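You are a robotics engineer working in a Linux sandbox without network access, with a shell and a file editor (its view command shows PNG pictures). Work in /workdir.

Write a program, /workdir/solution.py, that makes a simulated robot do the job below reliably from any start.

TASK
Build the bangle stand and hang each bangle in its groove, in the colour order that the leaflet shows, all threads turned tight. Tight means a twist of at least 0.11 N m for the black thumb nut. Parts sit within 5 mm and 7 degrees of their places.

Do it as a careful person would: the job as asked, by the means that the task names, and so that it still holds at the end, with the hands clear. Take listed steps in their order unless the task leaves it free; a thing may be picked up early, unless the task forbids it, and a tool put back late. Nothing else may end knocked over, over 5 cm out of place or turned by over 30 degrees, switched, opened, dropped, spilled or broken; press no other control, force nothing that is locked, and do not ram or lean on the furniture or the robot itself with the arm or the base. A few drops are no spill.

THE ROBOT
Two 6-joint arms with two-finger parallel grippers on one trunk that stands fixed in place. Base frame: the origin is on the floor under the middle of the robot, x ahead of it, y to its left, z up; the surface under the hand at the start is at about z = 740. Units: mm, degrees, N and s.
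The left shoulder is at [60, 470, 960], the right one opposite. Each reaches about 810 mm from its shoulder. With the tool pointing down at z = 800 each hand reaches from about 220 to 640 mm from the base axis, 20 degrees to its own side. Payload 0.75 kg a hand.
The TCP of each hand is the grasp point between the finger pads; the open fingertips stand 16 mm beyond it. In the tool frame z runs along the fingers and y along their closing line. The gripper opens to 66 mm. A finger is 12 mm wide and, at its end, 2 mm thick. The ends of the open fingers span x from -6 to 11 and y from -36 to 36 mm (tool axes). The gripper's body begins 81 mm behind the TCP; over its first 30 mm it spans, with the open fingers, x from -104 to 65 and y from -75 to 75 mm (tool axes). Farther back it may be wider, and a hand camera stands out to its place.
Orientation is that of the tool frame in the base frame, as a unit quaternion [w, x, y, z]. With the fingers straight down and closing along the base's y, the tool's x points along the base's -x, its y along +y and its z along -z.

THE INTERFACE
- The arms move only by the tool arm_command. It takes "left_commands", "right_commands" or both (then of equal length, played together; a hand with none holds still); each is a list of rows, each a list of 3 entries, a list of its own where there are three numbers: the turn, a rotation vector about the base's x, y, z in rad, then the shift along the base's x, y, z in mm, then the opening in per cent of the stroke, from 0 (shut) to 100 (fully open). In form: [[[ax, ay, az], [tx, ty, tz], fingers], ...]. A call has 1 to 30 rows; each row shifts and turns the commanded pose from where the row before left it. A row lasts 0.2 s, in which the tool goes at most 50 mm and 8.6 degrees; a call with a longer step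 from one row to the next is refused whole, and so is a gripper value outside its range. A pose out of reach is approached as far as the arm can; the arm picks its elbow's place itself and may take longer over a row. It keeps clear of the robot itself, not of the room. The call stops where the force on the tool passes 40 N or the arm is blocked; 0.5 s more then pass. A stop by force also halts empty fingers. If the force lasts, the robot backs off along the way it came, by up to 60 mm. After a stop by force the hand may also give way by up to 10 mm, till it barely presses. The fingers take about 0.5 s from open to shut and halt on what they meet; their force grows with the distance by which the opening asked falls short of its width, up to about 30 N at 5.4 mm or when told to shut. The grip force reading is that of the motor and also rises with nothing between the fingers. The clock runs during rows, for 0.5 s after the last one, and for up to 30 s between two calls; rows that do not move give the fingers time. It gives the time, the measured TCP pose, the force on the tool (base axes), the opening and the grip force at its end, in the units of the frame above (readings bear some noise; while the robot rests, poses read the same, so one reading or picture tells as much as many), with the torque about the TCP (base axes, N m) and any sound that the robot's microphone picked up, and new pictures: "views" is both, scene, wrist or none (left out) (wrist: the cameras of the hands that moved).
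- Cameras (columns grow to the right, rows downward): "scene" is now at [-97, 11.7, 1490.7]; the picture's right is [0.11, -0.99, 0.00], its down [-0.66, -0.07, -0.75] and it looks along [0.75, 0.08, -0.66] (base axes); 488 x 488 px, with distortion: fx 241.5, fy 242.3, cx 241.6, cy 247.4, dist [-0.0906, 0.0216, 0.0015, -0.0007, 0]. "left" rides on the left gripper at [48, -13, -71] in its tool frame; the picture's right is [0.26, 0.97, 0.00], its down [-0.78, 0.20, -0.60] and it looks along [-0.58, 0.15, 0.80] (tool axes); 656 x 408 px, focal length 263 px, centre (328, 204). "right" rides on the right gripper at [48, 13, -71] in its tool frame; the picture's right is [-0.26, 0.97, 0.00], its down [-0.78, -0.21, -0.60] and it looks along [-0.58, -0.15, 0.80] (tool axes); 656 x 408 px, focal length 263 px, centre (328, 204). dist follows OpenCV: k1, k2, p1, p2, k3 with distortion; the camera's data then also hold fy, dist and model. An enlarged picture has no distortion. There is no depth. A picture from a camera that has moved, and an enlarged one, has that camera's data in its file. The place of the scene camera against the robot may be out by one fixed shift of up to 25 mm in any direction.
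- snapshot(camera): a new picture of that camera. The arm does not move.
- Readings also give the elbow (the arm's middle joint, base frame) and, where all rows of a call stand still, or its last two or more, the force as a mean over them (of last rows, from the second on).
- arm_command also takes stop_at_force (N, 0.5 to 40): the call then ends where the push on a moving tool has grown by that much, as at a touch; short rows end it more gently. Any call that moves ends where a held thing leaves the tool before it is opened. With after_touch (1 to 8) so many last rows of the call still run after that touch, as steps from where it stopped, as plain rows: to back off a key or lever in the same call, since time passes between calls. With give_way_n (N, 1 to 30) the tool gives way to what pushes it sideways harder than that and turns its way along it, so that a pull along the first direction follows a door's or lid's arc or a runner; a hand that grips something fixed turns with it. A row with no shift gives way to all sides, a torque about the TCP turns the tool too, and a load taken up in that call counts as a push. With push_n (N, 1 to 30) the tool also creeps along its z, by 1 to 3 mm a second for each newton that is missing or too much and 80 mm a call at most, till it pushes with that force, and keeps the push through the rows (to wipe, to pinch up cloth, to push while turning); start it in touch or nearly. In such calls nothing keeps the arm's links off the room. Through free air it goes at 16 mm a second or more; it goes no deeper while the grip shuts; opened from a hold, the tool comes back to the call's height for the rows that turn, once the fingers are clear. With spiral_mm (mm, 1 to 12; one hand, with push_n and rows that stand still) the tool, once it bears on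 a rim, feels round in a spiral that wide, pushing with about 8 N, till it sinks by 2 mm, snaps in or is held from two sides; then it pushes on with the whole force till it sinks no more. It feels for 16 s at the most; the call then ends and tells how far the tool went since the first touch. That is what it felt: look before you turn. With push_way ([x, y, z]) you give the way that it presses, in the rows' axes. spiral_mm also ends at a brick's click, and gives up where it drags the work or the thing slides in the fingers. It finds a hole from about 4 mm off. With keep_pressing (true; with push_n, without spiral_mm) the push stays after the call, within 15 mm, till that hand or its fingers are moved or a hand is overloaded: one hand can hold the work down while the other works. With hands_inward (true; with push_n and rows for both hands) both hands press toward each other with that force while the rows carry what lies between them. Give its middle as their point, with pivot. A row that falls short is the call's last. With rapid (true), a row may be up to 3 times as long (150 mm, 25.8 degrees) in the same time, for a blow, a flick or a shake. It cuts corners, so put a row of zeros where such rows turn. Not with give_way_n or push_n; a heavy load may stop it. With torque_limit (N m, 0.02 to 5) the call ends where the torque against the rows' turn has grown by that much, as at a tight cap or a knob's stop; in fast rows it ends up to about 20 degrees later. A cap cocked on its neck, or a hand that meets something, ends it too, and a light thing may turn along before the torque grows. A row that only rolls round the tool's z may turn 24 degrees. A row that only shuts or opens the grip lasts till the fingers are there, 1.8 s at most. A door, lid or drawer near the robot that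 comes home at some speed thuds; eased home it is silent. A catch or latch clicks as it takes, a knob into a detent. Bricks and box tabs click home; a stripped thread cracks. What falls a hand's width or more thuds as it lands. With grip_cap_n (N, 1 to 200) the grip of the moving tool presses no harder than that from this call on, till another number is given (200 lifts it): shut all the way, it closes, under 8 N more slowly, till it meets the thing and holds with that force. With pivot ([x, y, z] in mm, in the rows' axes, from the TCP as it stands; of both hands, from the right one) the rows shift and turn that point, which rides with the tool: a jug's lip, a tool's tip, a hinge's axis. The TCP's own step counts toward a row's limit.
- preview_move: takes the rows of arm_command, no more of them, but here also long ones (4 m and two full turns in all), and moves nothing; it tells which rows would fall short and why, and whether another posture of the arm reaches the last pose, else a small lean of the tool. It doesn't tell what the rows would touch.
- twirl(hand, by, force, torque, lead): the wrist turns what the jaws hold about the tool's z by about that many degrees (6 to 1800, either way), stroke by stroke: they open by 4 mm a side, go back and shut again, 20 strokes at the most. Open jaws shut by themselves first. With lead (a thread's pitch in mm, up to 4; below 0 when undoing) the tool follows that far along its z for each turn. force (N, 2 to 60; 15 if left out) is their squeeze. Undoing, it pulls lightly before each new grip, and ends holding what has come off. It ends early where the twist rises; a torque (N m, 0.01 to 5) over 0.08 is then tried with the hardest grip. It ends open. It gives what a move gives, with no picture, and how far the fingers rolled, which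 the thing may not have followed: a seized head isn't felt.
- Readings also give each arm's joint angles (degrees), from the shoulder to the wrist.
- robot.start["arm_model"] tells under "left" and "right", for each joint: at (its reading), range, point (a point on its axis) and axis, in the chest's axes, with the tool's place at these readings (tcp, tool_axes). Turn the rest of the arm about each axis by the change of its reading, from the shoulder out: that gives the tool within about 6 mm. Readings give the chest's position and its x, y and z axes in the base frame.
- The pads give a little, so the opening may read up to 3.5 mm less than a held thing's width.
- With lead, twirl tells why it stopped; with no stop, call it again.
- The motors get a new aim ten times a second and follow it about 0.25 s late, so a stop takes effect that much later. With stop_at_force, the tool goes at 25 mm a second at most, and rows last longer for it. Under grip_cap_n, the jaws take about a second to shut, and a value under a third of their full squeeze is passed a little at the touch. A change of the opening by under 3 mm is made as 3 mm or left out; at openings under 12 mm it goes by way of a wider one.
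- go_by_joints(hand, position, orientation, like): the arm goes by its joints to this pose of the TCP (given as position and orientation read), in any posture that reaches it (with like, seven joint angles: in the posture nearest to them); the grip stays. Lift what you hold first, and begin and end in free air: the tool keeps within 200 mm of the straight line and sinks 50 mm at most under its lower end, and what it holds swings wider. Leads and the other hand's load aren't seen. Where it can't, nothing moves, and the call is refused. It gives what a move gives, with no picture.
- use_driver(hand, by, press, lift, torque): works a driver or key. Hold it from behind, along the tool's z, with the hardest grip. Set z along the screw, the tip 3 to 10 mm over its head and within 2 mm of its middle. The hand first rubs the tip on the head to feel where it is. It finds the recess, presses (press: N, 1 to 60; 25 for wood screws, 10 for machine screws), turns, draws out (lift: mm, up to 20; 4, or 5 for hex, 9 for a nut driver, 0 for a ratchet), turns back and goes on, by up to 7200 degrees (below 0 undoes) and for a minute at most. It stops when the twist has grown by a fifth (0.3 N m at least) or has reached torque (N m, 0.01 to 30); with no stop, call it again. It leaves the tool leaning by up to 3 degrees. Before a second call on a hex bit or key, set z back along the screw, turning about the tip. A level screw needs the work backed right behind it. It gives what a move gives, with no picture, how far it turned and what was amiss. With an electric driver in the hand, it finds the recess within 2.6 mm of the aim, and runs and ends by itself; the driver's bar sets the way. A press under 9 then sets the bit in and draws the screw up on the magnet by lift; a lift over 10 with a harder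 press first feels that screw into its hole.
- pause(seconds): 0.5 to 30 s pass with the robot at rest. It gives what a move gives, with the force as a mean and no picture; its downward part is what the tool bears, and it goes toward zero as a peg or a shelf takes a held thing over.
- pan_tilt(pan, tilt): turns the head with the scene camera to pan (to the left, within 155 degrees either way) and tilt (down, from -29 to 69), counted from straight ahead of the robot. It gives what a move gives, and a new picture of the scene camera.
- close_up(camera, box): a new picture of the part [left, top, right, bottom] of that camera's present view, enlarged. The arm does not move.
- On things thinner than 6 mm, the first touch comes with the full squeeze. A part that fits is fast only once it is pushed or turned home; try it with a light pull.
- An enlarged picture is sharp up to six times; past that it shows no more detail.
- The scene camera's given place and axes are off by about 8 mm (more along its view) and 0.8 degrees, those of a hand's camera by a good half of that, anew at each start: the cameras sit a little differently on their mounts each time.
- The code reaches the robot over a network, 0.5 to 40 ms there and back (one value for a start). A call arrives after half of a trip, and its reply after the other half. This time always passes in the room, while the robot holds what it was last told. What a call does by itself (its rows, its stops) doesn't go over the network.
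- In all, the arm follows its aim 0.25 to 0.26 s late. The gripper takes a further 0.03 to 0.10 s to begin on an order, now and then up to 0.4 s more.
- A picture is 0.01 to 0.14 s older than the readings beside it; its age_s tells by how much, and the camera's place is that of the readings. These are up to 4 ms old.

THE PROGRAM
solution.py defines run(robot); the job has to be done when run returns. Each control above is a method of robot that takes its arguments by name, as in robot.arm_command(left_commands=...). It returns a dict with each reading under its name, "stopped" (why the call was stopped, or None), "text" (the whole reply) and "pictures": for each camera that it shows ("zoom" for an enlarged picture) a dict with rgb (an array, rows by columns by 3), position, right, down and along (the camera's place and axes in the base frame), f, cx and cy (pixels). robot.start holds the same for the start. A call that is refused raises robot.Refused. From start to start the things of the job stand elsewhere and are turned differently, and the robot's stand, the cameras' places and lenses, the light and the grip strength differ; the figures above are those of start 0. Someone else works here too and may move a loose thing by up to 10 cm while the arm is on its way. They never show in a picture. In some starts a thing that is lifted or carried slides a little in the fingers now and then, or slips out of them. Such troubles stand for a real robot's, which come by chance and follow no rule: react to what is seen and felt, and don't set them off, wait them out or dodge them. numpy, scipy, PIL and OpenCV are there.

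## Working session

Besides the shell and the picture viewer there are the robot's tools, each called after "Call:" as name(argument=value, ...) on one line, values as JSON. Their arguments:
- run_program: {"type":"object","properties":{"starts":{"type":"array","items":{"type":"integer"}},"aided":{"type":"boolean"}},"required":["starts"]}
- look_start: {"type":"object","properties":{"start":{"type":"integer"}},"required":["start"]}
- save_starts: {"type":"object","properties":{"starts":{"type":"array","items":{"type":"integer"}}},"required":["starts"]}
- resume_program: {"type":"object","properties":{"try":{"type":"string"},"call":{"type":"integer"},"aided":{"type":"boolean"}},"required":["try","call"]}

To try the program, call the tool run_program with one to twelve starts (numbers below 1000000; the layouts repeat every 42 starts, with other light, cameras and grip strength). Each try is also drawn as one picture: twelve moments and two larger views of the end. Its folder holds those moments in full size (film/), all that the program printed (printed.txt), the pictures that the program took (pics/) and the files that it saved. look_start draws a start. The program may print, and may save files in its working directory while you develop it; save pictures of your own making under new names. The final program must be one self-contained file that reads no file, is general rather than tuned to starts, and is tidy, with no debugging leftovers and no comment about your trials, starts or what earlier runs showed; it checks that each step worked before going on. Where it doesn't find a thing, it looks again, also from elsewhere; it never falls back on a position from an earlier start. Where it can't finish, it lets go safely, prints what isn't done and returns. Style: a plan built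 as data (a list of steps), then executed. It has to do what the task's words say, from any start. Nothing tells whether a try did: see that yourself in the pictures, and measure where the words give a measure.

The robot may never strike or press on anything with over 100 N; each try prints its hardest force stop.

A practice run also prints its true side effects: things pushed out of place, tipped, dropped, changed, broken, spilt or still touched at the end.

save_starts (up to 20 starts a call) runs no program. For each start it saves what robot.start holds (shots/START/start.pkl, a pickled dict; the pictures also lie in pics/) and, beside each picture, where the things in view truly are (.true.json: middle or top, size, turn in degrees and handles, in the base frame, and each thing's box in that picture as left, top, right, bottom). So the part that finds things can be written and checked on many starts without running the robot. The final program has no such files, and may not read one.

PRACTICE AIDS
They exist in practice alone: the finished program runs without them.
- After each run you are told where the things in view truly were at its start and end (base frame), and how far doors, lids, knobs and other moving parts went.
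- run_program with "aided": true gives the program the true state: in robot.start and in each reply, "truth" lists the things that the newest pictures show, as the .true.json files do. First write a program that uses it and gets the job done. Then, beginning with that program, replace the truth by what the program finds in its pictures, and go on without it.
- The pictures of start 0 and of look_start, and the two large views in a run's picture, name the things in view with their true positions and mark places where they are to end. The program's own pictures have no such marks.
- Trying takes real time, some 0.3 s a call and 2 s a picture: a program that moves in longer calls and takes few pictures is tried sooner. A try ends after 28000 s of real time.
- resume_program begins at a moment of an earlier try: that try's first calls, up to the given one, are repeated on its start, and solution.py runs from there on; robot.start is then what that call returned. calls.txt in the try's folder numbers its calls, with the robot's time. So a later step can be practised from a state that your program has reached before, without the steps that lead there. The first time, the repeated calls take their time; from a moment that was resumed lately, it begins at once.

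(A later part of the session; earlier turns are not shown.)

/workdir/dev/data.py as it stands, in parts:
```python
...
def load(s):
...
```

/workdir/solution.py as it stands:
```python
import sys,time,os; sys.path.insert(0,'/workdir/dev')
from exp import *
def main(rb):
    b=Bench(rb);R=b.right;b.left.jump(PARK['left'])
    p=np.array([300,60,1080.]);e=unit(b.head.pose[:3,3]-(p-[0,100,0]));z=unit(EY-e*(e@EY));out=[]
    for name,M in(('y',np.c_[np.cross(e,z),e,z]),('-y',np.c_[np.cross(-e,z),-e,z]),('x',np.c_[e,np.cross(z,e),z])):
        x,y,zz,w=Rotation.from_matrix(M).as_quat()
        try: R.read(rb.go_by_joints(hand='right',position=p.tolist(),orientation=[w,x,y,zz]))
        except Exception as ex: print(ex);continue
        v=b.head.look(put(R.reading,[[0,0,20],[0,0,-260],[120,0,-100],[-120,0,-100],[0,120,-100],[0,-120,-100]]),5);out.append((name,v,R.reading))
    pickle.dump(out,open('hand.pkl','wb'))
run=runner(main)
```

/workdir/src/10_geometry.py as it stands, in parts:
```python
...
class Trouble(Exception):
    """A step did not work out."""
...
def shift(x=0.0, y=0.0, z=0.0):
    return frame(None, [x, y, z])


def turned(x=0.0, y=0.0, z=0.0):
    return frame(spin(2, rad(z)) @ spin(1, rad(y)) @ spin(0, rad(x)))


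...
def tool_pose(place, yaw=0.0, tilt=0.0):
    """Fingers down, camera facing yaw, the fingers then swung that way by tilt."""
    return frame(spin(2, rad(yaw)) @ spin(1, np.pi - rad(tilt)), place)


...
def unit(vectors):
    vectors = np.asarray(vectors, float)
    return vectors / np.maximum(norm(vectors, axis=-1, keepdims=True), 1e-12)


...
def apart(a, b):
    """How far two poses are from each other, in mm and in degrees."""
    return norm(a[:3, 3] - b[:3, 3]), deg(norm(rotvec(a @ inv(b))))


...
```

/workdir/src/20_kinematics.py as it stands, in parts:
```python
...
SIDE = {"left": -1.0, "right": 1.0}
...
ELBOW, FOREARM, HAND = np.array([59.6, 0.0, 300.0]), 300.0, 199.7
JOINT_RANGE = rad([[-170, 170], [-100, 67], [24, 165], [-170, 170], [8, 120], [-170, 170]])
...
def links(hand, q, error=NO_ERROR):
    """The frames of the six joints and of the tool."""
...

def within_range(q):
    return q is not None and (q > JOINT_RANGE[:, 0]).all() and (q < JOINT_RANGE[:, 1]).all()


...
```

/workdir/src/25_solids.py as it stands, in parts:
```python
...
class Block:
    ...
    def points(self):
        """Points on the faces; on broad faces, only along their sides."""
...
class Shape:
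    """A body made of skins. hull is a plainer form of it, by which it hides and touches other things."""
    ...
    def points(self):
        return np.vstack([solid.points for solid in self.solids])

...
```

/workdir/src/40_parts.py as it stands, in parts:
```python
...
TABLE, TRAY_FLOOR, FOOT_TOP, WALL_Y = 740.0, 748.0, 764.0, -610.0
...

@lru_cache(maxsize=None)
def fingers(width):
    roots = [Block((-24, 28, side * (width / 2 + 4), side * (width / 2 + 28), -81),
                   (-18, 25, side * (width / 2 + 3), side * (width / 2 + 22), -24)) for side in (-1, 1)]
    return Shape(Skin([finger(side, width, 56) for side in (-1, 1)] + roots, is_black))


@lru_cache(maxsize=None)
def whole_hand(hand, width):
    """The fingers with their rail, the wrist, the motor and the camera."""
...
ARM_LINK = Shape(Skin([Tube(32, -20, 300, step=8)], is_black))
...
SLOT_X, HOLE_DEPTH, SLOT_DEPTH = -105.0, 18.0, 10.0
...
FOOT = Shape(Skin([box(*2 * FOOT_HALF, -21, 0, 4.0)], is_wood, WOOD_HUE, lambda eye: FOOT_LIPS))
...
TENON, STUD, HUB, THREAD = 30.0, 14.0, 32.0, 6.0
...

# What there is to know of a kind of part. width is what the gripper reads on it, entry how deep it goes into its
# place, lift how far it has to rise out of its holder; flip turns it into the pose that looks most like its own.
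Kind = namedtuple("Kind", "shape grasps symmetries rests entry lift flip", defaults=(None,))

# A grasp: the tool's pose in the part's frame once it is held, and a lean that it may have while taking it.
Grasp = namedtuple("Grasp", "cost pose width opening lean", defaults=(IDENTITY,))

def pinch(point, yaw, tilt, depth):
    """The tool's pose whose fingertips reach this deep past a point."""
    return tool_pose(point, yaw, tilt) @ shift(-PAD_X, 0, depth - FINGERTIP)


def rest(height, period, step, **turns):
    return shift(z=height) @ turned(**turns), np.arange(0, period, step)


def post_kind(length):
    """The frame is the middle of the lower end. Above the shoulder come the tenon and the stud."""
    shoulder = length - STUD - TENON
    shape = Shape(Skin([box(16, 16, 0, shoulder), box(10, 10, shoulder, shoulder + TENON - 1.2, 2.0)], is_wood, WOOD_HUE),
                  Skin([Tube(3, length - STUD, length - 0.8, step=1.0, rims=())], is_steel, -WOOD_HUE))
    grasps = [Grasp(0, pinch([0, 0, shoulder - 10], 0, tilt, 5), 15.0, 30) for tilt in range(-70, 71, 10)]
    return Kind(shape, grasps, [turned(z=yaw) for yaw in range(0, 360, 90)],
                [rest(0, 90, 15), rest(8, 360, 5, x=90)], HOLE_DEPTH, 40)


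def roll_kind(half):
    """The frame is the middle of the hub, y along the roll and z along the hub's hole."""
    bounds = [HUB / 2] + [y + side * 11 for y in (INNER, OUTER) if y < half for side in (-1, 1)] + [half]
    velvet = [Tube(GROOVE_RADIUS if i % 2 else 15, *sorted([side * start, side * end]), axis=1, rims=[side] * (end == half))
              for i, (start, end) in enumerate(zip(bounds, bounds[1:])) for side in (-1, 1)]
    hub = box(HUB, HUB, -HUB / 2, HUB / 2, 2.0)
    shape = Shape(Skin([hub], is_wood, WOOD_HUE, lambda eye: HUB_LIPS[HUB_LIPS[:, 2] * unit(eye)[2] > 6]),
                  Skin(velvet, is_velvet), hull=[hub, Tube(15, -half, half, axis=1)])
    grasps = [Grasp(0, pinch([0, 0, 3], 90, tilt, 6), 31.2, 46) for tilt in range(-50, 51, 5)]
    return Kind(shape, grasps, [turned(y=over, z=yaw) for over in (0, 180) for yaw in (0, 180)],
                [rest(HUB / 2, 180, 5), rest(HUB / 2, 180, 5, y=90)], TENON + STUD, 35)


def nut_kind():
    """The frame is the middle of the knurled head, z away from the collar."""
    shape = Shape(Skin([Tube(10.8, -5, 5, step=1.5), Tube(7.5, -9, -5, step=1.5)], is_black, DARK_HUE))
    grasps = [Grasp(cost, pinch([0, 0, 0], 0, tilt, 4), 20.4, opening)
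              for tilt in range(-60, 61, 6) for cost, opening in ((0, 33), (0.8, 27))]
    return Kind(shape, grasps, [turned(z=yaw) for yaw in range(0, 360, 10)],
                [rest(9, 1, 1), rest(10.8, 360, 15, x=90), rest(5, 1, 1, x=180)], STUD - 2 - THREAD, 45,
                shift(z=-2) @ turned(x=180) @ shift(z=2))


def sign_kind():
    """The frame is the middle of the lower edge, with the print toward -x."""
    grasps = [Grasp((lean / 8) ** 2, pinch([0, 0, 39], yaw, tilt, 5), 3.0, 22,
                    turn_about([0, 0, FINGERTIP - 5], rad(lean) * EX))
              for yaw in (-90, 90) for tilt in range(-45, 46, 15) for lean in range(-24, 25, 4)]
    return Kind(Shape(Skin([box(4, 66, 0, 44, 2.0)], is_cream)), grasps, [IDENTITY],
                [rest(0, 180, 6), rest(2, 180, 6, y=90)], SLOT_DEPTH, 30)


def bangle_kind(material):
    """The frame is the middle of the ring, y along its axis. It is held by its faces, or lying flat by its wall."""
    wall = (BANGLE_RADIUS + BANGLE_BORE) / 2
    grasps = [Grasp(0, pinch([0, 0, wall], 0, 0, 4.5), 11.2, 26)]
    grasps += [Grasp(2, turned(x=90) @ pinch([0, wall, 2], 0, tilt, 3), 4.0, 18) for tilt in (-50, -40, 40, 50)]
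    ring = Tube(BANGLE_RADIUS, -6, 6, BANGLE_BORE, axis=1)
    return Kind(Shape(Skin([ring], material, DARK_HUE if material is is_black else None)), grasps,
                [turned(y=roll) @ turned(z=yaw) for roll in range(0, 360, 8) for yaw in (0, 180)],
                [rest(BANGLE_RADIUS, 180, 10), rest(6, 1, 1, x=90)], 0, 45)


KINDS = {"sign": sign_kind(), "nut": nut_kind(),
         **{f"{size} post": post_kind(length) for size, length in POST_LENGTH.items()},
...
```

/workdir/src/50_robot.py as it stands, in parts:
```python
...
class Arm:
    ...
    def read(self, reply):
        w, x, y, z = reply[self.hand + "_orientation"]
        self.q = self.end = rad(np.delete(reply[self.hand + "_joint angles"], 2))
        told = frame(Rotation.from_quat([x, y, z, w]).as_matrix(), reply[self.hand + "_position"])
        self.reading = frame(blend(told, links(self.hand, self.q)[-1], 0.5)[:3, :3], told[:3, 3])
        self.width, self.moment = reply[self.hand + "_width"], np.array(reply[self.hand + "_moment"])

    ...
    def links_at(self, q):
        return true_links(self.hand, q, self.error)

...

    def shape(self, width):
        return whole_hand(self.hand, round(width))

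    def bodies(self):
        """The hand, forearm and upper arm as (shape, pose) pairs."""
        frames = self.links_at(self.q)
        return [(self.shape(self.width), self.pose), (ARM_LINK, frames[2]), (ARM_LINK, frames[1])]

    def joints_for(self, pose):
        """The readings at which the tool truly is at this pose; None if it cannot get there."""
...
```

View /tmp/m.png

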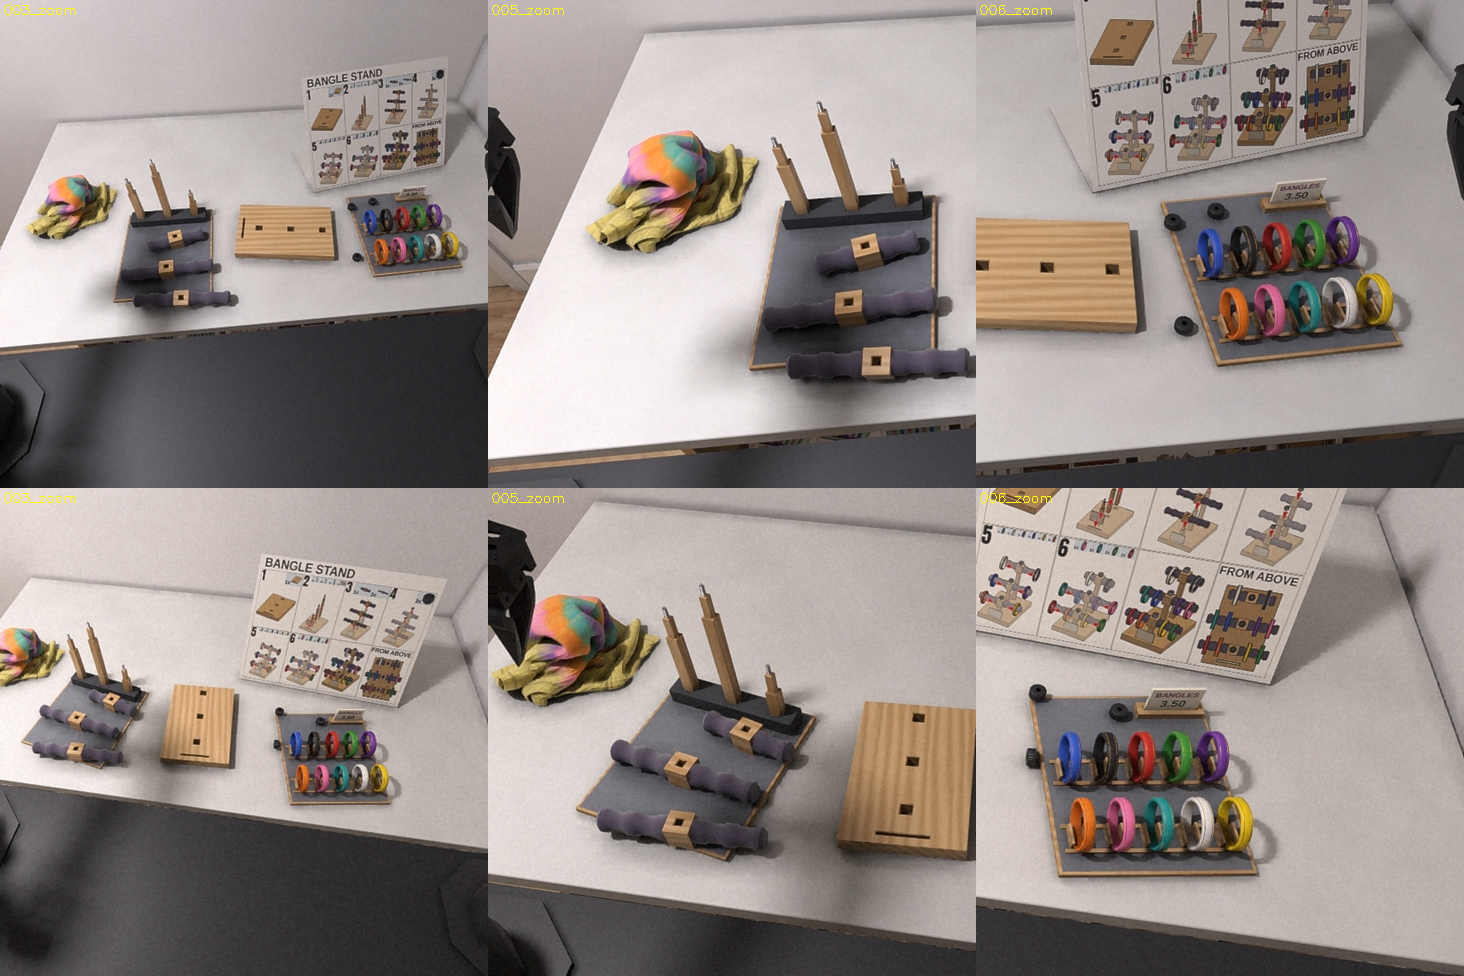

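```bash
cd /workdir/runs; for r in 02[0-5]_start0; do echo "== $r $(wc -l < $r/solution.py) $(wc -l < $r/calls.txt)"; done; cat 023_start0/solution.py; tail -n 30 023_start0/printed.txt | cut -c1-220; echo; cat 025_start0/solution.py; tail -n 25 025_start0/printed.txt | cut -c1-200
```

```text
== 020_start0 23 160
== 021_start0 17 205
== 022_start0 26 255
== 023_start0 25 253
== 024_start0 41 41
== 025_start0 19 310
import sys,time; sys.path.insert(0,'/workdir/dev')
from exp import *
def main(rb):
    b,O,held,goal=rb.load('022_start0/mark_on.pkl');L,R=b.left,b.right;sh=NUT
    goal=goal@shift(0,1)
    def st(t): P=inv(goal)@R.pose@held;print(t,P[:3,3],deg(rotvec(P))[2].round(1),R.force,R.reply['right_moment'],R.width,deg(R.lag()),extra(R))
    k=[0]
    def pic():
        v=L.look(put(goal,[[0,0,-12]]),22);v.image*=1.5;w=R.look(put(goal,[[0,0,-12]]),18);w.image*=1.5
        cv2.imwrite('p%d.png'%k[0],np.hstack([draw(v)[:,150:500],draw(w)[:,150:500]]));k[0]+=1
    def at(a,z): return goal@level([0,0,z],a)@inv(held)
    t0=time.time();z=-5.2
    for i in range(27):
        angles=np.linspace(-50,50,13)
        back=R.rows_along([R.q]+[R.joints_for(at(a,z+.5)) for a in angles[1:]]);q=R.joints_for(at(50,z+.5))
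        fwd=R.rows_along([q]+[R.joints_for(at(a,z)) for a in angles[-2::-1]])
        rows=[STILL+[50]]+[r+[50] for r in back]+[STILL+[50],STILL+[0]]+[r+[0] for r in fwd]
        for j in range(0,len(rows),30): R.read(rb.arm_command(right_commands=rows[j:j+30]))
        z=max(z-.28,-11);st('%d %d'%(i,len(rows)))
        if i in(8,16,20,22,24,26):pic()
        if i==15: rb.mark('near',(b,O,held,goal,z))
    print(time.time()-t0)
    R.grip(34);R.move(at(-50,30))
    rb.mark('tight',(b,O,held,goal))
run=runner(main)
0 27 [-0.03  1.06 -4.37] -49.8 [-2.5 -4.4 -0.8] [0.19, -0.04, 0.06] 20.1 [ 0.17  1.37 -1.12  0.05  0.76  0.22] 
1 27 [ 0.81  0.27 -3.84] -49.7 [-1.9 -5.2 -0.1] [0.15, 0.0, 0.04] 20.1 [ 0.37  0.88  0.02 -0.25  0.12  0.84] 
2 27 [ 0.83  0.14 -3.63] -50.0 [-2.1 -5.1 -0.3] [0.14, -0.04, 0.06] 20.4 [ 0.37  0.89  0.16 -0.06 -0.02  0.46] 
3 27 [ 1.29 -0.03 -5.15] -50.0 [-0.1 -3.  -0.2] [-0.05, 0.03, 0.01] 20.4 [ 0.36  0.3   1.1  -0.37 -0.57  0.78] 
4 27 [ 0.63  0.09 -4.16] -49.6 [-0.9 -5.6 -0.2] [0.16, -0.03, 0.04] 20.4 [ 0.36  1.5  -1.05 -0.27  0.69  0.7 ] 
5 27 [ 0.69  0.11 -4.66] -50.1 [-0.3 -1.3  0.1] [-0.07, 0.04, 0.08] 20.1 [ 0.26  1.11 -0.31  0.02  0.14  0.12] 
6 27 [ 0.46  0.22 -4.55] -49.9 [-1.7 -5.  -0.8] [0.11, -0.06, 0.05] 20.1 [ 0.36  1.11 -0.27 -0.18  0.1   0.54] 
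7 27 [ 0.63  0.44 -4.33] -49.7 [-1.7 -5.1  0.9] [0.1, -0.02, 0.04] 20.4 [ 0.36  1.42 -0.73 -0.09  0.46  0.56] 
8 27 [ 0.07  0.97 -4.86] -49.6 [-1.3 -5.4 -1.2] [0.1, 0.02, 0.09] 20.4 [ 0.26  1.23 -0.39 -0.3   0.22  0.78] 
9 27 [-0.5   0.32 -5.27] -49.6 [-1.6 -4.8 -0.2] [0.14, -0.03, 0.07] 20.1 [ 0.36  1.73 -1.35 -0.3   0.68  0.7 ] 
10 27 [ 0.5   0.87 -5.13] -49.7 [-2.8 -5.7 -0.3] [0.12, -0.04, 0.04] 20.1 [ 0.26  0.84  0.39 -0.01 -0.37  0.82] 
11 27 [-0.57  0.66 -4.86] -49.7 [-2.4 -5.1 -0.8] [0.15, 0.01, 0.04] 20.1 [ 0.36  1.94 -1.57 -0.32  0.89  0.44] 
12 27 [-0.21  0.47 -4.86] -49.6 [-2.2 -5.9  0.3] [0.07, -0.01, 0.0] 20.4 [ 0.36  1.55 -0.73 -0.32  0.35  0.76] 
13 27 [ 0.16  1.09 -4.65] -49.5 [-1.8 -5.8  1.1] [0.11, 0.0, 0.06] 20.4 [ 0.26  1.66 -0.99 -0.13  0.51  0.68] 
14 27 [ 0.32  0.7  -4.26] -49.7 [-2.7 -4.1  0.1] [0.12, 0.0, 0.06] 20.1 [ 0.26  1.57 -0.75 -0.13  0.37  0.6 ] 
15 27 [-0.46  1.01 -5.37] -49.6 [-1.9 -5.2 -1. ] [0.17, -0.03, 0.05] 19.8 [ 0.26  1.67 -1.02 -0.24  0.42  0.62] 
mark near call 230
16 27 [ 1.01  0.23 -4.95] -49.6 [-1.9 -4.9  0. ] [0.08, -0.02, 0.06] 20.1 [ 0.36  0.98  0.52 -0.45 -0.42  1.14] 
17 27 [-0.07  1.25 -5.55] -49.8 [-2.5 -5.2  0.7] [0.21, 0.03, 0.09] 20.4 [ 0.26  1.09  0.26 -0.25 -0.46  0.76] 
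18 27 [-0.14  1.27 -4.56] -49.3 [-1.8 -5.7 -0.8] [0.11, -0.03, 0.04] 20.4 [ 0.26  1.79 -0.9  -0.26  0.3   0.98] 
19 27 [-0.74  0.45 -3.48] -49.7 [-1.9 -4.6  0.5] [0.11, -0.03, 0.03] 20.1 [ 0.26  2.2  -1.46 -0.17  0.56  0.5 ] 
20 27 [-0.28  1.17 -4.46] -49.5 [-2.9 -6.1  0.6] [0.13, 0.03, 0.04] 20.1 [ 0.26  1.91 -0.92 -0.27  0.32  0.82] 
21 27 [-0.62  1.01 -4.37] -49.8 [-3.5 -6.9  0.5] [0.05, 0.04, 0.1] 20.1 [ 0.26  1.71 -0.6  -0.28 -0.12  0.74] 
22 27 [-1.22  1.54 -4.47] -49.4 [-2.5 -5.9 -0.4] [0.07, 0.07, 0.03] 20.1 [ 0.26  2.01 -1.3  -0.38  0.28  0.94] 
23 27 [-0.52  3.25  0.27] -49.6 [-0.9 -1.5  0.4] [0.06, -0.01, 0.03] 0.0 [ 0.06  1.91 -0.1  -0.27 -0.41  0.84] stopped in row 27 (right hand): the held thing left the tool; the commanded pose is now the measured one
24 27 [-1.76  1.31  3.66] -49.2 [-2.3 -6.1 -0.3] [0.0, 0.02, 0.03] 0.0 [ 0.36  3.4  -2.4  -0.58  0.7   1.14] 
25 27 [-0.84  0.43  4.85] -49.1 [-2.3 -7.1 -0.1] [0.01, 0.02, 0.0] 0.0 [ 0.36  2.91 -1.3  -0.68 -0.    1.54] 
26 27 [-0.64  1.14  5.78] -49.1 [-2.5 -6.4 -0.1] [-0.01, 0.01, -0.01] 0.0 [ 0.36  2.81 -0.9  -0.68 -0.3   1.64] 
425.5717930793762
mark tight call 253

import sys,time; sys.path.insert(0,'/workdir/dev')
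from exp import *
def main(rb):
    b,O,held,goal=rb.load('023_start0/mark_tight.pkl');L,R=b.left,b.right;sh=NUT
    def st(t): P=inv(goal)@R.pose@held;print(t,P[:3,3],deg(rotvec(P))[2].round(1),R.force,R.reply['right_moment'],R.width,R.reply['right_gripper_force'],deg(R.lag())[[3,5]],extra(R))
    k=[0]
    def pic():
        v=L.look(put(goal,[[0,0,-12]]),22);v.image*=1.5;w=R.look(put(goal,[[0,0,-12]]),18);w.image*=1.5
        cv2.imwrite('p%d.png'%k[0],np.hstack([draw(v)[:,150:500],draw(w)[:,150:500]]));k[0]+=1
    def at(a,z=-10.5): return goal@level([0,0,z],a)@inv(held)
    R.jump(at(45,30));R.move(at(45));R.settle(at(45),within=1.2,tries=3);st('at');rb.mark('a',(b,O,held,goal))
    for force in(10,10,20,200):
        R.grip(0,force);st('shut %d'%force);pic()
        for a in(35,25,5,-15,-45):
            R.move(at(a),free=False);st('  ')
        pic()
        R.grip(34);R.move(at(15),at(45));R.settle(at(45),within=1.5,tries=1)
    R.move(at(45,30))
run=runner(main)
mark a call 257
shut 10 [ -0.47   0.18 -11.38] 45.0 [4.8 6.2 0.9] [-0.07, 0.07, -0.01] 21.0 8.7 [-0.13  0.2 ] 
   [ -0.28  -0.93 -11.51] 35.2 [ 3.5  4.6 -0.3] [-0.01, 0.12, 0.09] 21.0 8.7 [-0.5  0.7] 
   [ -0.04   0.06 -11.6 ] 25.3 [ 3.8  6.1 -1.2] [-0.01, 0.08, 0.13] 20.7 8.1 [-0.15  0.68] 
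   [  0.32  -0.11 -11.84] 5.0 [ 3.4  4.8 -0.1] [-0.07, 0.04, 0.09] 21.0 10.0 [-0.14  0.44] 
   [ -1.34   0.05 -11.18] -14.5 [-2.2 -5.8  0.3] [0.03, 0.06, 0.13] 20.7 9.1 [-0.35  0.93] 
   [ -0.94   1.41 -10.21] -44.6 [-2.8 -5.9 -0.7] [0.03, 0.05, 0.06] 21.0 9.7 [-0.14  0.68] 
shut 10 [ 0.02  0.39 -7.8 ] 45.0 [-4.9 -5.8 -1.8] [-0.01, -0.04, -0.01] 21.0 8.1 [ 0.04 -0.09] 
   [  2.1    1.26 -12.42] 34.9 [4.1 5.2 1.5] [-0.03, 0.04, 0.11] 21.0 9.0 [-0.39  0.46] 
   [  2.16   1.44 -12.46] 24.8 [4.3 4.6 0.4] [0.04, 0.07, 0.14] 20.7 9.0 [-0.24  0.24] 
   [  2.33   0.93 -12.7 ] 5.3 [3.3 5.9 0.1] [-0.04, 0.05, 0.1] 21.0 9.0 [-0.54  1.1 ] 
   [  0.14   0.01 -12.96] -14.7 [-1.2 -4.2  0.3] [0.01, 0.03, 0.09] 20.7 8.1 [-0.55  1.09] 
   [ -0.36   0.77 -12.61] -44.8 [-2.6 -6.8 -0.9] [0.08, 0.08, 0.13] 21.3 9.5 [0.06 0.24] 
shut 20 [ 1.86 -0.77 -5.66] 45.3 [-4.6 -5.6  0. ] [0.12, -0.08, -0.05] 20.7 17.3 [0.09 0.05] 
   [ 3.64  1.14 -6.57] 35.0 [3.2 4.3 3.7] [-0.06, 0.02, 0.12] 20.7 17.0 [-0.33  0.24] 
   [ 3.61  1.74 -7.09] 25.1 [1.8 3.2 4.2] [-0.06, 0.05, 0.12] 20.4 16.2 [-0.38  0.72] 
   [ 4.11  1.2  -7.73] 5.5 [2.4 4.6 2.9] [-0.04, 0.06, 0.2] 20.7 17.2 [-0.68  1.18] 
   [ 3.    0.31 -7.97] -14.7 [-2.4 -3.3  2. ] [0.04, 0.02, 0.12] 20.4 16.4 [0.11 0.67] 
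   [ 3.03 -1.56 -8.05] -44.9 [-1.5 -5.6  2.9] [0.05, 0.06, 0.17] 20.7 17.5 [0.03 0.62] 
shut 200 [ 1.81  0.98 -9.18] 44.9 [-1.1 -0.5  2.9] [0.1, 0.03, 0.02] 20.4 29.8 [-0.39  0.04] 
   [ 0.79  0.66 -9.5 ] 35.0 [4.4 4.8 1.8] [-0.04, 0.1, 0.17] 20.4 29.5 [-0.58  0.84] 
   [ 1.48  1.17 -9.96] 25.2 [2.8 4.4 1.4] [-0.06, 0.15, 0.26] 20.1 29.7 [-0.13  0.52] 
   [  3.12   1.67 -10.27] 5.5 [3.3 3.8 0.7] [-0.07, 0.14, 0.29] 20.4 29.7 [-0.22  0.88] 
   [  2.09   0.36 -10.1 ] -14.6 [-2.  -4.4  0.7] [0.09, 0.02, 0.19] 20.4 30.1 [-0.34  0.77] 
   [  1.9   -0.13 -10.16] -44.3 [-1.8 -5.3  0.2] [0.09, 0.03, 0.27] 20.4 30.4 [-0.12  1.32] 
```

```bash
cd /workdir; ls src dev; cat runs/022_start0/solution.py | cut -c1-260; tail -n 22 runs/022_start0/printed.txt | cut -c1-170; cat runs/024_start0/solution.py | cut -c1-220
```

```text
dev:
__pycache__
cal.pkl
data.py
exp.py
io_.py
kin.py
lib.py
rec.py
t_parts.py
t_plan.py
t_survey.py
vis.py

src:
10_geometry.py
20_kinematics.py
25_solids.py
30_vision.py
40_parts.py
50_robot.py
60_bench.py
import sys; sys.path.insert(0,'/workdir/dev')
from exp import *
def main(rb):
    b,O,held,goal=rb.load('021_start0/mark_t6.pkl');L,R=b.left,b.right;sh=NUT
    goal=goal@shift(-2,0)
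    def st(t): P=inv(goal)@R.pose@held;print(t,P[:3,3],deg(rotvec(P)),R.force,R.reply['right_moment'],R.width,extra(R))
    k=[0]
    def pic():
        v=L.look(put(goal,[[0,0,-10]]),22);v.image*=1.5;w=R.look(put(goal,[[0,0,-10]]),18);w.image*=1.5
        cv2.imwrite('p%d.png'%k[0],np.hstack([draw(v)[:,150:500],draw(w)[:,150:500]]));k[0]+=1
    for z in(-6,-8,-10):
        R.move(shift(z=z)@goal@inv(held),step=2,free=False);st('  down')
    pic()
    z=(inv(goal)@R.pose@held)[2,3]
    def at(a,z): return goal@level([0,0,z],a)@inv(held)
    def turn(a,c,z):
        n=int(abs(c-a)/7)+1
        R.move(*[at(a+(c-a)*i/n,z) for i in range(1,n+1)],turn_step=8,free=False)
    R.move(at(0,z-1),free=False)
    turn(0,-50,z-1);st('turn');rb.mark('on',(b,O,held,goal))
    R.grip(34);st('open');pic()
    for i in range(8):
        turn(-50,50,z);st('back');R.grip(0);st('shut');turn(50,-50,z-1);st('turn');z=(inv(goal)@R.pose@held)[2,3];R.grip(34)
        if i%2:pic()
    rb.mark('on2',(b,O,held,goal))
run=runner(main)
back [-1.26  0.6  -3.34] [ 0.19 -0.3  49.97] [-3.5 -5.4  0.3] [-0.04, 0.01, -0.05] 33.9 
shut [-1.27  0.75 -3.12] [ 0.16 -0.32 50.06] [-3.4 -5.  -0.3] [-0.05, 0.07, -0.01] 20.1 
turn [ 0.74  1.94 -3.42] [  0.3   -0.05 -49.54] [-1.1 -5.3 -0.1] [0.12, -0.01, 0.04] 20.1 
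back [ 0.06  0.49 -1.3 ] [ 0.2  -0.25 49.85] [-3.8 -4.4  0.7] [-0.02, -0.03, -0.02] 33.9 
shut [ 0.43  0.84 -1.18] [ 0.24 -0.38 50.06] [1.2 0.5 1.9] [-0.07, 0.02, -0.03] 20.4 
turn [ 0.12  0.1  -1.76] [  0.45  -0.09 -49.69] [-2.5 -5.6  0.2] [0.07, -0.01, 0.05] 20.4 
back [-0.9   0.6  -0.63] [ 0.08 -0.35 49.93] [-4.5 -5.   0.2] [0.0, 0.03, -0.01] 34.2 
shut [-0.54  0.9  -0.5 ] [ 0.2  -0.42 50.27] [-5.1 -5.7 -0.4] [-0.04, 0.03, 0.0] 20.4 
turn [-0.7   1.81 -0.86] [  0.39   0.05 -49.71] [-1.2 -4.9  0. ] [0.1, -0.02, 0.04] 20.4 
back [-0.76 -0.68 -0.22] [ 0.15 -0.23 49.92] [-3.7 -5.5  0.4] [0.02, -0.02, -0.04] 34.2 
shut [-0.71 -0.39  0.21] [ 0.22 -0.22 50.45] [-4.2 -6.3 -0.3] [-0.03, -0.01, 0.01] 20.1 
turn [-0.27  1.41 -0.45] [  0.13   0.09 -49.8 ] [-1.  -4.8  0.6] [0.11, -0.01, 0.06] 20.1 
back [-0.4   1.78  1.13] [ 0.05 -0.21 50.31] [-2.3 -2.6  0.8] [-0.03, 0.0, -0.03] 34.2 
shut [0.36 2.57 1.17] [ 0.17 -0.6  50.39] [2.  3.2 2.7] [-0.11, 0.08, 0.02] 20.1 
turn [0.02 1.78 1.27] [  0.27  -0.25 -49.36] [-1.6 -4.2  0.7] [0.18, 0.04, 0.07] 20.1 
back [-0.8   1.05  2.01] [ 0.17 -0.39 49.94] [-4.6 -5.6  0.2] [-0.02, -0.04, -0.03] 34.2 
shut [ 0.57 -1.96  4.79] [ 0.24 -0.79 50.3 ] [-4.1 -4.6  0.7] [0.03, -0.01, -0.02] 0.0 
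turn [ 1.5  -4.35  4.77] [  0.17  -0.56 -50.31] [-1.5 -6.8  1.2] [0.01, -0.04, 0.0] 0.0 
back [-0.42 -0.58  5.56] [ 0.41 -0.1  50.27] [-4.1 -5.1  0.3] [-0.02, -0.02, -0.02] 33.9 
shut [-0.41 -0.53  6.19] [ 0.36 -0.36 50.36] [-0.1  0.1  1.3] [-0.06, 0.01, -0.05] 0.0 
turn [-1.    0.51  4.56] [  0.03   0.19 -49.48] [-2.8 -6.   0.9] [0.0, 0.03, 0.04] 0.0 
mark on2 call 255
import sys,time,os; sys.path.insert(0,'/workdir/dev')
from exp import *
def main(rb):
    s=int(os.getcwd().split('start')[-1]);R=Arm(rb,'right');Lf=Arm(rb,'left');Lf.jump(PARK['left'])
    c=np.array([400,40,950.]);T0=tool_pose(c,57,28)@shift(-2.7,0,-12)
    def at(a,z=0): return shift(z=z)@turn_about(c,rad(a)*EZ)@T0
    def probe():
        o=[]
        for d in([600,0,0],[0,600,0],[0,0,900]):
            t=rb.preview_move(right_commands=[[[0,0,0],d,0]])['text'];o.append(t.split('short by')[-1][:28])
        return o
    def st(t): print(t,round(R.reply['t'],1),R.pose[:3,3]-at(-50)[:3,3],deg(R.lag()),probe(),extra(R))
    R.jump(at(-50));st('jump')
    def stroke(n=13,grip=True,tail=0,**o):
        angles=np.linspace(-50,50,n)
        def rows_for(qs):
            out=[]
            for a,b in zip(qs,qs[1:]):
                R.lean=np.clip((b-a)/rad(.12),-1,1);out.append(R.row_to(R.aim(b,R.lean)))
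            return out
        back=rows_for([R.q]+[R.joints_for(at(a)) for a in angles[1:]]);q=R.joints_for(at(50))
        fwd=rows_for([q]+[R.joints_for(at(a)) for a in angles[-2::-1]]);g=30 if grip else 50
        rows=[STILL+[50]]+[r+[50] for r in back]+[STILL+[50],STILL+[g]]+[r+[g] for r in fwd]+[STILL+[g]]*tail
        R.read(rb.arm_command(right_commands=rows,**o))
    if s==0:
        for i in range(5): stroke(14);st('grip')
        for i in range(4): stroke(14,False);st('nogrip')
    if s==1:
        for i in range(6): stroke(6,rapid=True);st('rapid')
        for i in range(4): stroke(13+1,True,1);st('tail')
    if s==2:
        for i in range(5): R.move(shift(z=80)@at(-50),at(-50),free=False);st('line')
        for i in range(4): R.grip(30);R.grip(60);st('grips')
        for i in range(4): R.send([[[0,0,0],[0,0,-.3]]]*10);R.command=shift(z=-3)@R.command;st('small')
        for i in range(3): rb.pause(seconds=3);R.send([STILL]);st('pause')
    if s==4:
        R.jump(tool_pose([350,-100,950],50));T0=R.pose;st('v')
        for by in(360,720):
            try: R.read(rb.twirl(hand='right',by=by,force=15,lead=1));print(R.reply['text']);st('twirl')
            except Exception as e: print(e)
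run=runner(main)
```

```bash
cd /workdir; python - <<'E'
import cv2,glob,numpy as np
ims=[]
for s in range(42):
    f=glob.glob(f'shots/{s}/pics/*scene.png')[0];im=cv2.imread(f)[150:390,20:468]
    cv2.putText(im,str(s),(3,18),0,.6,(0,0,255),2);ims.append(cv2.resize(im,None,fx=.72,fy=.72,interpolation=cv2.INTER_AREA))
cv2.imwrite('/tmp/m.png',np.vstack([np.hstack(ims[i:i+6]) for i in range(0,42,6)]))
E
```

```text
(no output)
```

View /tmp/m.png

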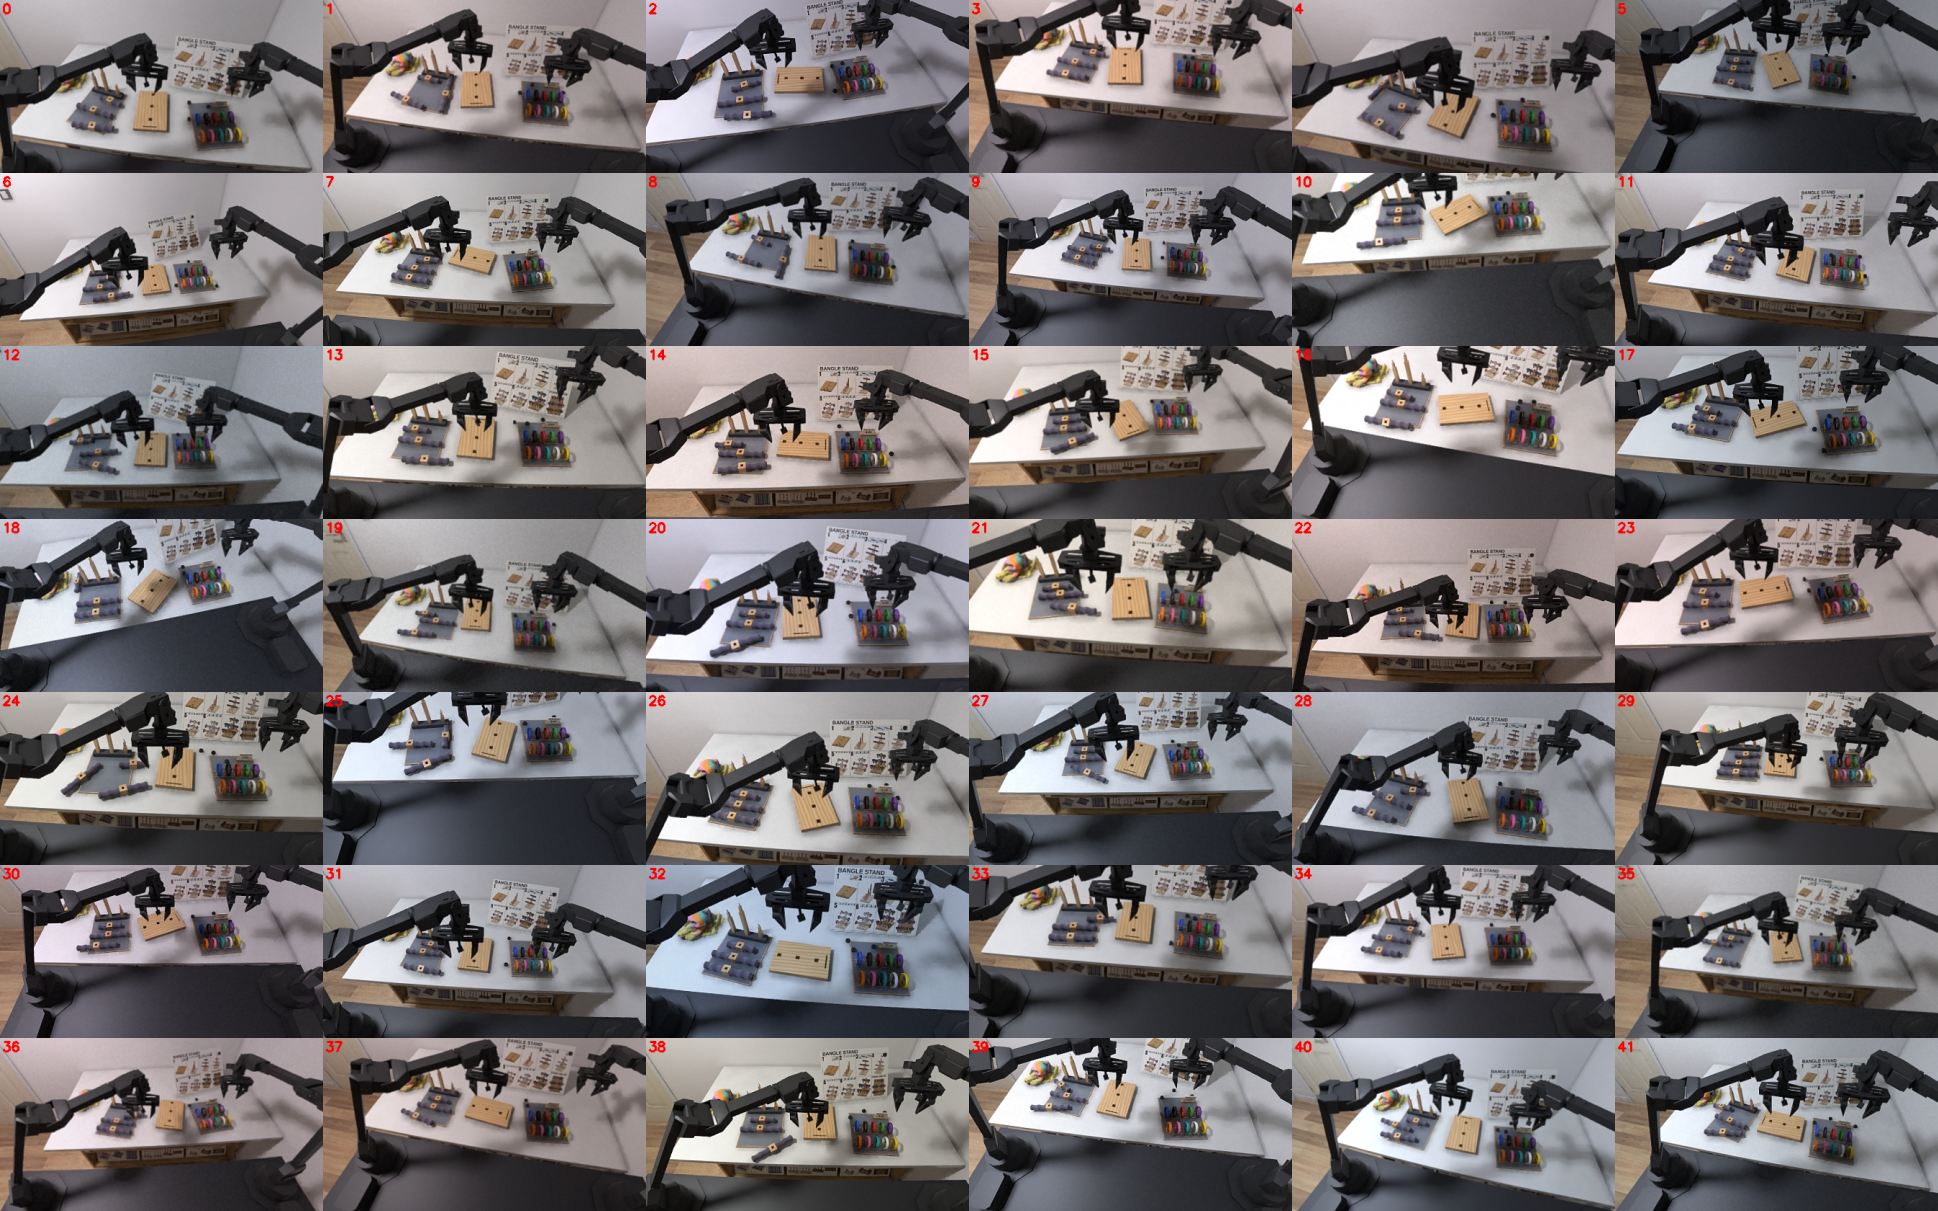

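```bash
cd /workdir; python - <<'E'
import re
p='src/40_parts.py';s=open(p).read()
s=s.replace('''@lru_cache(maxsize=None)
def whole_hand(hand, width):
    """The fingers with their rail, the wrist, the motor and the camera."""
    body = [box(36, 152, -88, -62), box(68, 50, -200, -85, x=-4), box(71, 44, -128, -86, x=-70.5),
            box(51, 28, -86, -60, x=40.5, y=13 * SIDE[hand])]
    return Shape(Skin(fingers(width).solids + body, is_black))


ARM_LINK''','''# The rest of a hand: the fingers' rail, the wrist, the motor and the camera.
PALM = {hand: Shape(Skin([box(36, 152, -88, -62), box(68, 50, -200, -85, x=-4), box(71, 44, -128, -86, x=-70.5),
                          box(51, 28, -86, -60, x=40.5, y=13 * side)], is_black)) for hand, side in SIDE.items()}
ARM_LINK''')
s=s.replace('''# What there is to know of a kind of part. width is what the gripper reads on it, entry how deep it goes into its
# place, lift how far it has to rise out of its holder; flip turns it into the pose that looks most like its own.
Kind = namedtuple("Kind", "shape grasps symmetries rests entry lift flip", defaults=(None,))

# A grasp: the tool's pose in the part's frame once it is held, and a lean that it may have while taking it.
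''','''# What there is to know of a kind of part. lift is how far it has to rise out of its holder. gates are the heights
# over its place at which it enters something, and stop is the one at which pushing ends. flip turns it into the
# other pose that looks most like its own.
Kind = namedtuple("Kind", "shape grasps symmetries rests lift gates stop flip", defaults=((), 0.0, None))

# A grasp: the tool's pose in the part's frame once it is held, what the gripper then reads, how wide it opens
# around the part, and a lean that the tool may have while taking it.
''')
s=s.replace("rest(8, 360, 5, x=90)], HOLE_DEPTH, 40)","rest(8, 360, 5, x=90)], 40, [HOLE_DEPTH])")
s=s.replace("rest(HUB / 2, 180, 5, y=90)], TENON + STUD, 35)","rest(HUB / 2, 180, 5, y=90)], 55, [TENON + STUD, TENON])")
s=s.replace('''    grasps = [Grasp(cost, pinch([0, 0, 0], 0, tilt, 4), 20.4, opening)
              for tilt in range(-60, 61, 6) for cost, opening in ((0, 33), (0.8, 27))]
    return Kind(shape, grasps, [turned(z=yaw) for yaw in range(0, 360, 10)],
                [rest(9, 1, 1), rest(10.8, 360, 15, x=90), rest(5, 1, 1, x=180)], STUD - 2 - THREAD, 45,
''','''    grasps = [Grasp(cost, pinch([0, 0, 0], 0, tilt, 4), 20.4, opening)
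              for tilt in range(-140, 141, 10) for cost, opening in ((0, 33), (1.5, 27))]
    return Kind(shape, grasps, [turned(z=yaw) for yaw in range(0, 360, 12)],
                [rest(9, 1, 1), rest(10.8, 360, 15, x=90), rest(5, 1, 1, x=180)], 45, [STUD - 2], THREAD,
''')
s=s.replace("rest(2, 180, 6, y=90)], SLOT_DEPTH, 30)","rest(2, 180, 6, y=90)], 30, [SLOT_DEPTH])")
s=s.replace("rest(6, 1, 1, x=90)], 0, 45)","rest(6, 1, 1, x=90)], 45)")
s=s.replace('''KINDS = {"sign"''','''KINDS = {"foot": Kind(FOOT, [], [IDENTITY], [], 0), "sign"''')
open(p,'w').write(s)
p='src/50_robot.py';s=open(p).read()
s=s.replace('''    def shape(self, width):
        return whole_hand(self.hand, round(width))

    def bodies(self):
        """The hand, forearm and upper arm as (shape, pose) pairs."""
        frames = self.links_at(self.q)
        return [(self.shape(self.width), self.pose), (ARM_LINK, frames[2]), (ARM_LINK, frames[1])]
''','''    def bodies(self, q=None, width=None):
        """The fingers, palm, forearm and upper arm as (shape, pose) pairs: now, or at other joint angles."""
        frames = self.links_at(self.q if q is None else q)
        tool = self.pose if q is None else frames[-1]
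        return [(fingers(round(width or self.width)), tool), (PALM[self.hand], tool),
                (ARM_LINK, frames[2]), (ARM_LINK, frames[1])]
''')
open(p,'w').write(s)
p='src/20_kinematics.py';s=open(p).read()
s=s.replace('''def within_range(q):
    return q is not None and (q > JOINT_RANGE[:, 0]).all() and (q < JOINT_RANGE[:, 1]).all()''','''def within_range(q, spare=0.0):
    return q is not None and (q > JOINT_RANGE[:, 0] + rad(spare)).all() and (q < JOINT_RANGE[:, 1] - rad(spare)).all()''')
open(p,'w').write(s)
E
cat > src/55_planning.py <<'E'


# ---------------------------------------------------------------- planning

ROOMY = 45.0             # a gap that needs no further thought
LONGEST_REACH = 594.0    # from the shoulder to the wrist
STANDOFF = 45.0          # how far the tool stays back along its fingers before and after a grasp
PARK = {"left": tool_pose([290, 440, 1060]), "right": tool_pose([290, -430, 1060])}


class Space:
    """What an arm has to keep clear of: things as (shape, pose) pairs, the table and the side wall."""

    def __init__(self, things):
        self.points = np.vstack([put(pose, shape.points) for shape, pose in things]).T.copy()
        self.broad = [(shape, inv(pose)) for shape, pose in things if shape.radius > 130]

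    def gap(self, shape, pose):
        corners = put(pose, shape.corners)
        low, high = corners.min(0), corners.max(0)
        near = self.points.T[((self.points > low[:, None] - ROOMY) & (self.points < high[:, None] + ROOMY)).all(0)]
        gaps = [other.gap(put(back, corners)) for other, back in self.broad]
        return min(ROOMY, low[2] - TABLE, low[1] - WALL_Y, shape.gap(put(inv(pose), near)) if len(near) else ROOMY, *gaps)


def moving_bodies(arm, q):
    bodies = arm.bodies(q, max(arm.width, arm.opening))[:3]
    return bodies + ([(arm.load.shape, bodies[0][1] @ arm.held)] if arm.load else [])


def raised(arm, q, back, height):
    """The joints with the tool drawn back, and it and its load lifted to a height; nearer in, if that needs it."""
    tool = arm.links_at(q)[-1]
    lowest = min(put(pose, shape.corners)[:, 2].min() for shape, pose in moving_bodies(arm, q)) - back * tool[2, 2]
    tool = shift(z=max(0, height - lowest)) @ tool @ shift(z=-back)
    inward = unit((arm.shoulder - put(tool, -HAND * EZ)) * [1, 1, 0])
    options = (arm.joints_for(shift(*pull * inward) @ tool) for pull in range(0, 150, 10))
    return next((option for option in options if within_range(option)), q)


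def paced(arm, vias):
    """Joint angles for each row of a move through vias, gathering and losing speed at its ends."""
    fine = np.vstack([np.linspace(a, b, 10, endpoint=False) for a, b in zip(vias, vias[1:])] + [vias[-1]])
    poses = [links(arm.hand, q)[-1] for q in fine]
    rows = np.cumsum([0] + [max(np.divide(apart(a, b), (44, 7.6))) for a, b in zip(poses, poses[1:])])
    steps = np.arange(int(rows[-1]) + 3)
    speeds = np.minimum(1, np.minimum((steps + 1) / 2.5, (len(steps) - steps) / 4))
    return np.array([np.interp(np.cumsum(speeds) / speeds.sum() * rows[-1], rows, angles) for angles in fine.T]).T


def route(space, arm, goal, margin):
    """A path of joint angles to a pose that keeps a margin from everything, or as much of it as its ends allow."""
    end = arm.joints_for(goal)
    if not within_range(end):
        raise Trouble(f"the {arm.hand} arm cannot reach {goal[:3, 3].round()}")
    ends = [(np.array([space.gap(*body) for body in moving_bodies(arm, q)]), arm.links_at(q)[-1]) for q in (arm.q, end)]

    def shortfall(path, worst_allowed):
        worst, samples = 0.0, np.vstack([path, (path + np.vstack([arm.q, path[:-1]])) / 2])
        for q in samples[np.argsort(np.arange(len(samples)) % 5, kind="stable")]:
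            bodies = moving_bodies(arm, q)
            needs = np.min([gaps - 2 + 0.2 * apart(bodies[0][1], pose)[0] for gaps, pose in ends], axis=0).clip(None, margin)
            worst = max(worst, (needs - [space.gap(*body) for body in bodies]).max())
            if worst >= worst_allowed:
                break
        return worst

    best = (0.6 * margin, None)
    for detour, back, height in product(([], [arm.joints_for(PARK[arm.hand])]), (0, 60), (820, 880, 935, 985, 1040)):
        path = paced(arm, [arm.q, raised(arm, arm.q, back, height), *detour, raised(arm, end, back, height), end])
        best = min(best, (shortfall(path, best[0]), path), key=first)
        if best[0] <= 0:
            break
    if best[1] is None:
        raise Trouble(f"the {arm.hand} arm has no clear way to {goal[:3, 3].round()}")
    return best[1]


def reach_cost(arm, wrists):
    reach = norm(wrists - arm.shoulder, axis=-1)
    return np.where(reach < LONGEST_REACH, (np.maximum(reach - 540, 0) / 32) ** 2, np.inf)


def strain(arm, tools, tilt=0.0):
    """A rough cost of tool poses, for a long reach and for a slant other than the one wanted."""
    slant = deg(np.arccos(np.clip(-tools[..., 2, 2], -1, 1)))
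    return reach_cost(arm, tools[..., :3, 3] - HAND * tools[..., :3, 2]) + ((slant - tilt) / 40) ** 2


def tightness(space, arm, tools, opening):
    """The cost of passing through tool poses, for what comes near the arm; infinite if it cannot be done."""
    cost = 0.0
    for shape, least, enough in ((PALM[arm.hand], 5, 20), (fingers(opening), 1.2, 7)):
        gap = enough
        for tool in tools:
            gap = min(gap, space.gap(shape, tool))
            if gap < least:
                return np.inf
        cost += 3 * ((enough - gap) / (enough - least)) ** 2
    joints = [arm.joints_for(tool) for tool in tools[:3]]
    if not all(within_range(q, 6) and space.gap(*arm.bodies(q)[2]) > 15 for q in joints):
        return np.inf
    if np.ptp(joints, axis=0).max() > rad(60):
        return np.inf
    return cost + 0.5 * (np.abs(joints)[:, [3, 5]].max() / rad(150)) ** 4


class Visit:
    """The ways in which an arm can hold a part at one pose, by grasp and symmetry.

    way is the shift that takes the part from there into free air.
    """

    def __init__(self, space, arm, pose, way, symmetries, grasps, taking=False, tilt=0.0):
        self.space, self.arm, self.way, self.symmetries, self.grasps = space, arm, way, symmetries, grasps
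        holds = np.array([grasp.pose @ grasp.lean if taking else grasp.pose for grasp in grasps])
        self.tools = pose @ np.array(symmetries)[None] @ holds[:, None]
        self.cost = np.max([strain(arm, tools, tilt) for tools in
                            (self.tools, shift(*way) @ self.tools, self.tools @ shift(z=-STANDOFF))], axis=0)
        self.cost += np.array([grasp.cost * taking for grasp in grasps])[:, None]
        self.examined = np.zeros(self.cost.shape, bool)

    def examine(self, grasp, symmetry):
        tool = self.tools[grasp, symmetry]
        tools = [tool, shift(*self.way) @ tool, tool @ shift(z=-STANDOFF), tool @ shift(z=-STANDOFF / 2)]
        tools += [shift(*share * self.way) @ tool for share in np.linspace(0, 1, int(norm(self.way) / 25) + 2)[1:-1]]
        self.cost[grasp, symmetry] += tightness(self.space, self.arm, tools, self.grasps[grasp].opening)
        self.examined[grasp, symmetry] = True


Choice = namedtuple("Choice", "cost arm grasp symmetries")
NO_CHOICE = Choice(np.inf, None, None, None)


def choose(*visits, effort=900):
    """The cheapest grasp that serves all these visits of one arm, with the symmetry for each."""
    for count in range(effort + 1):
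        surcharge = np.inf if count == effort else 0.015 * count
        costs = [visit.cost + np.where(visit.examined, 0, surcharge) for visit in visits]
        totals = sum(cost.min(1) for cost in costs)
        grasp = totals.argmin()
        if totals[grasp] == np.inf:
            return NO_CHOICE
        best = [(visit, cost[grasp].argmin()) for visit, cost in zip(visits, costs)]
        unknown = [(visit, index) for visit, index in best if not visit.examined[grasp, index]]
        if not unknown:
            return Choice(totals[grasp], visits[0].arm, visits[0].grasps[grasp],
                          [visit.symmetries[index] for visit, index in best])
        unknown[0][0].examine(grasp, unknown[0][1])
E
```

```text
(no output)
```

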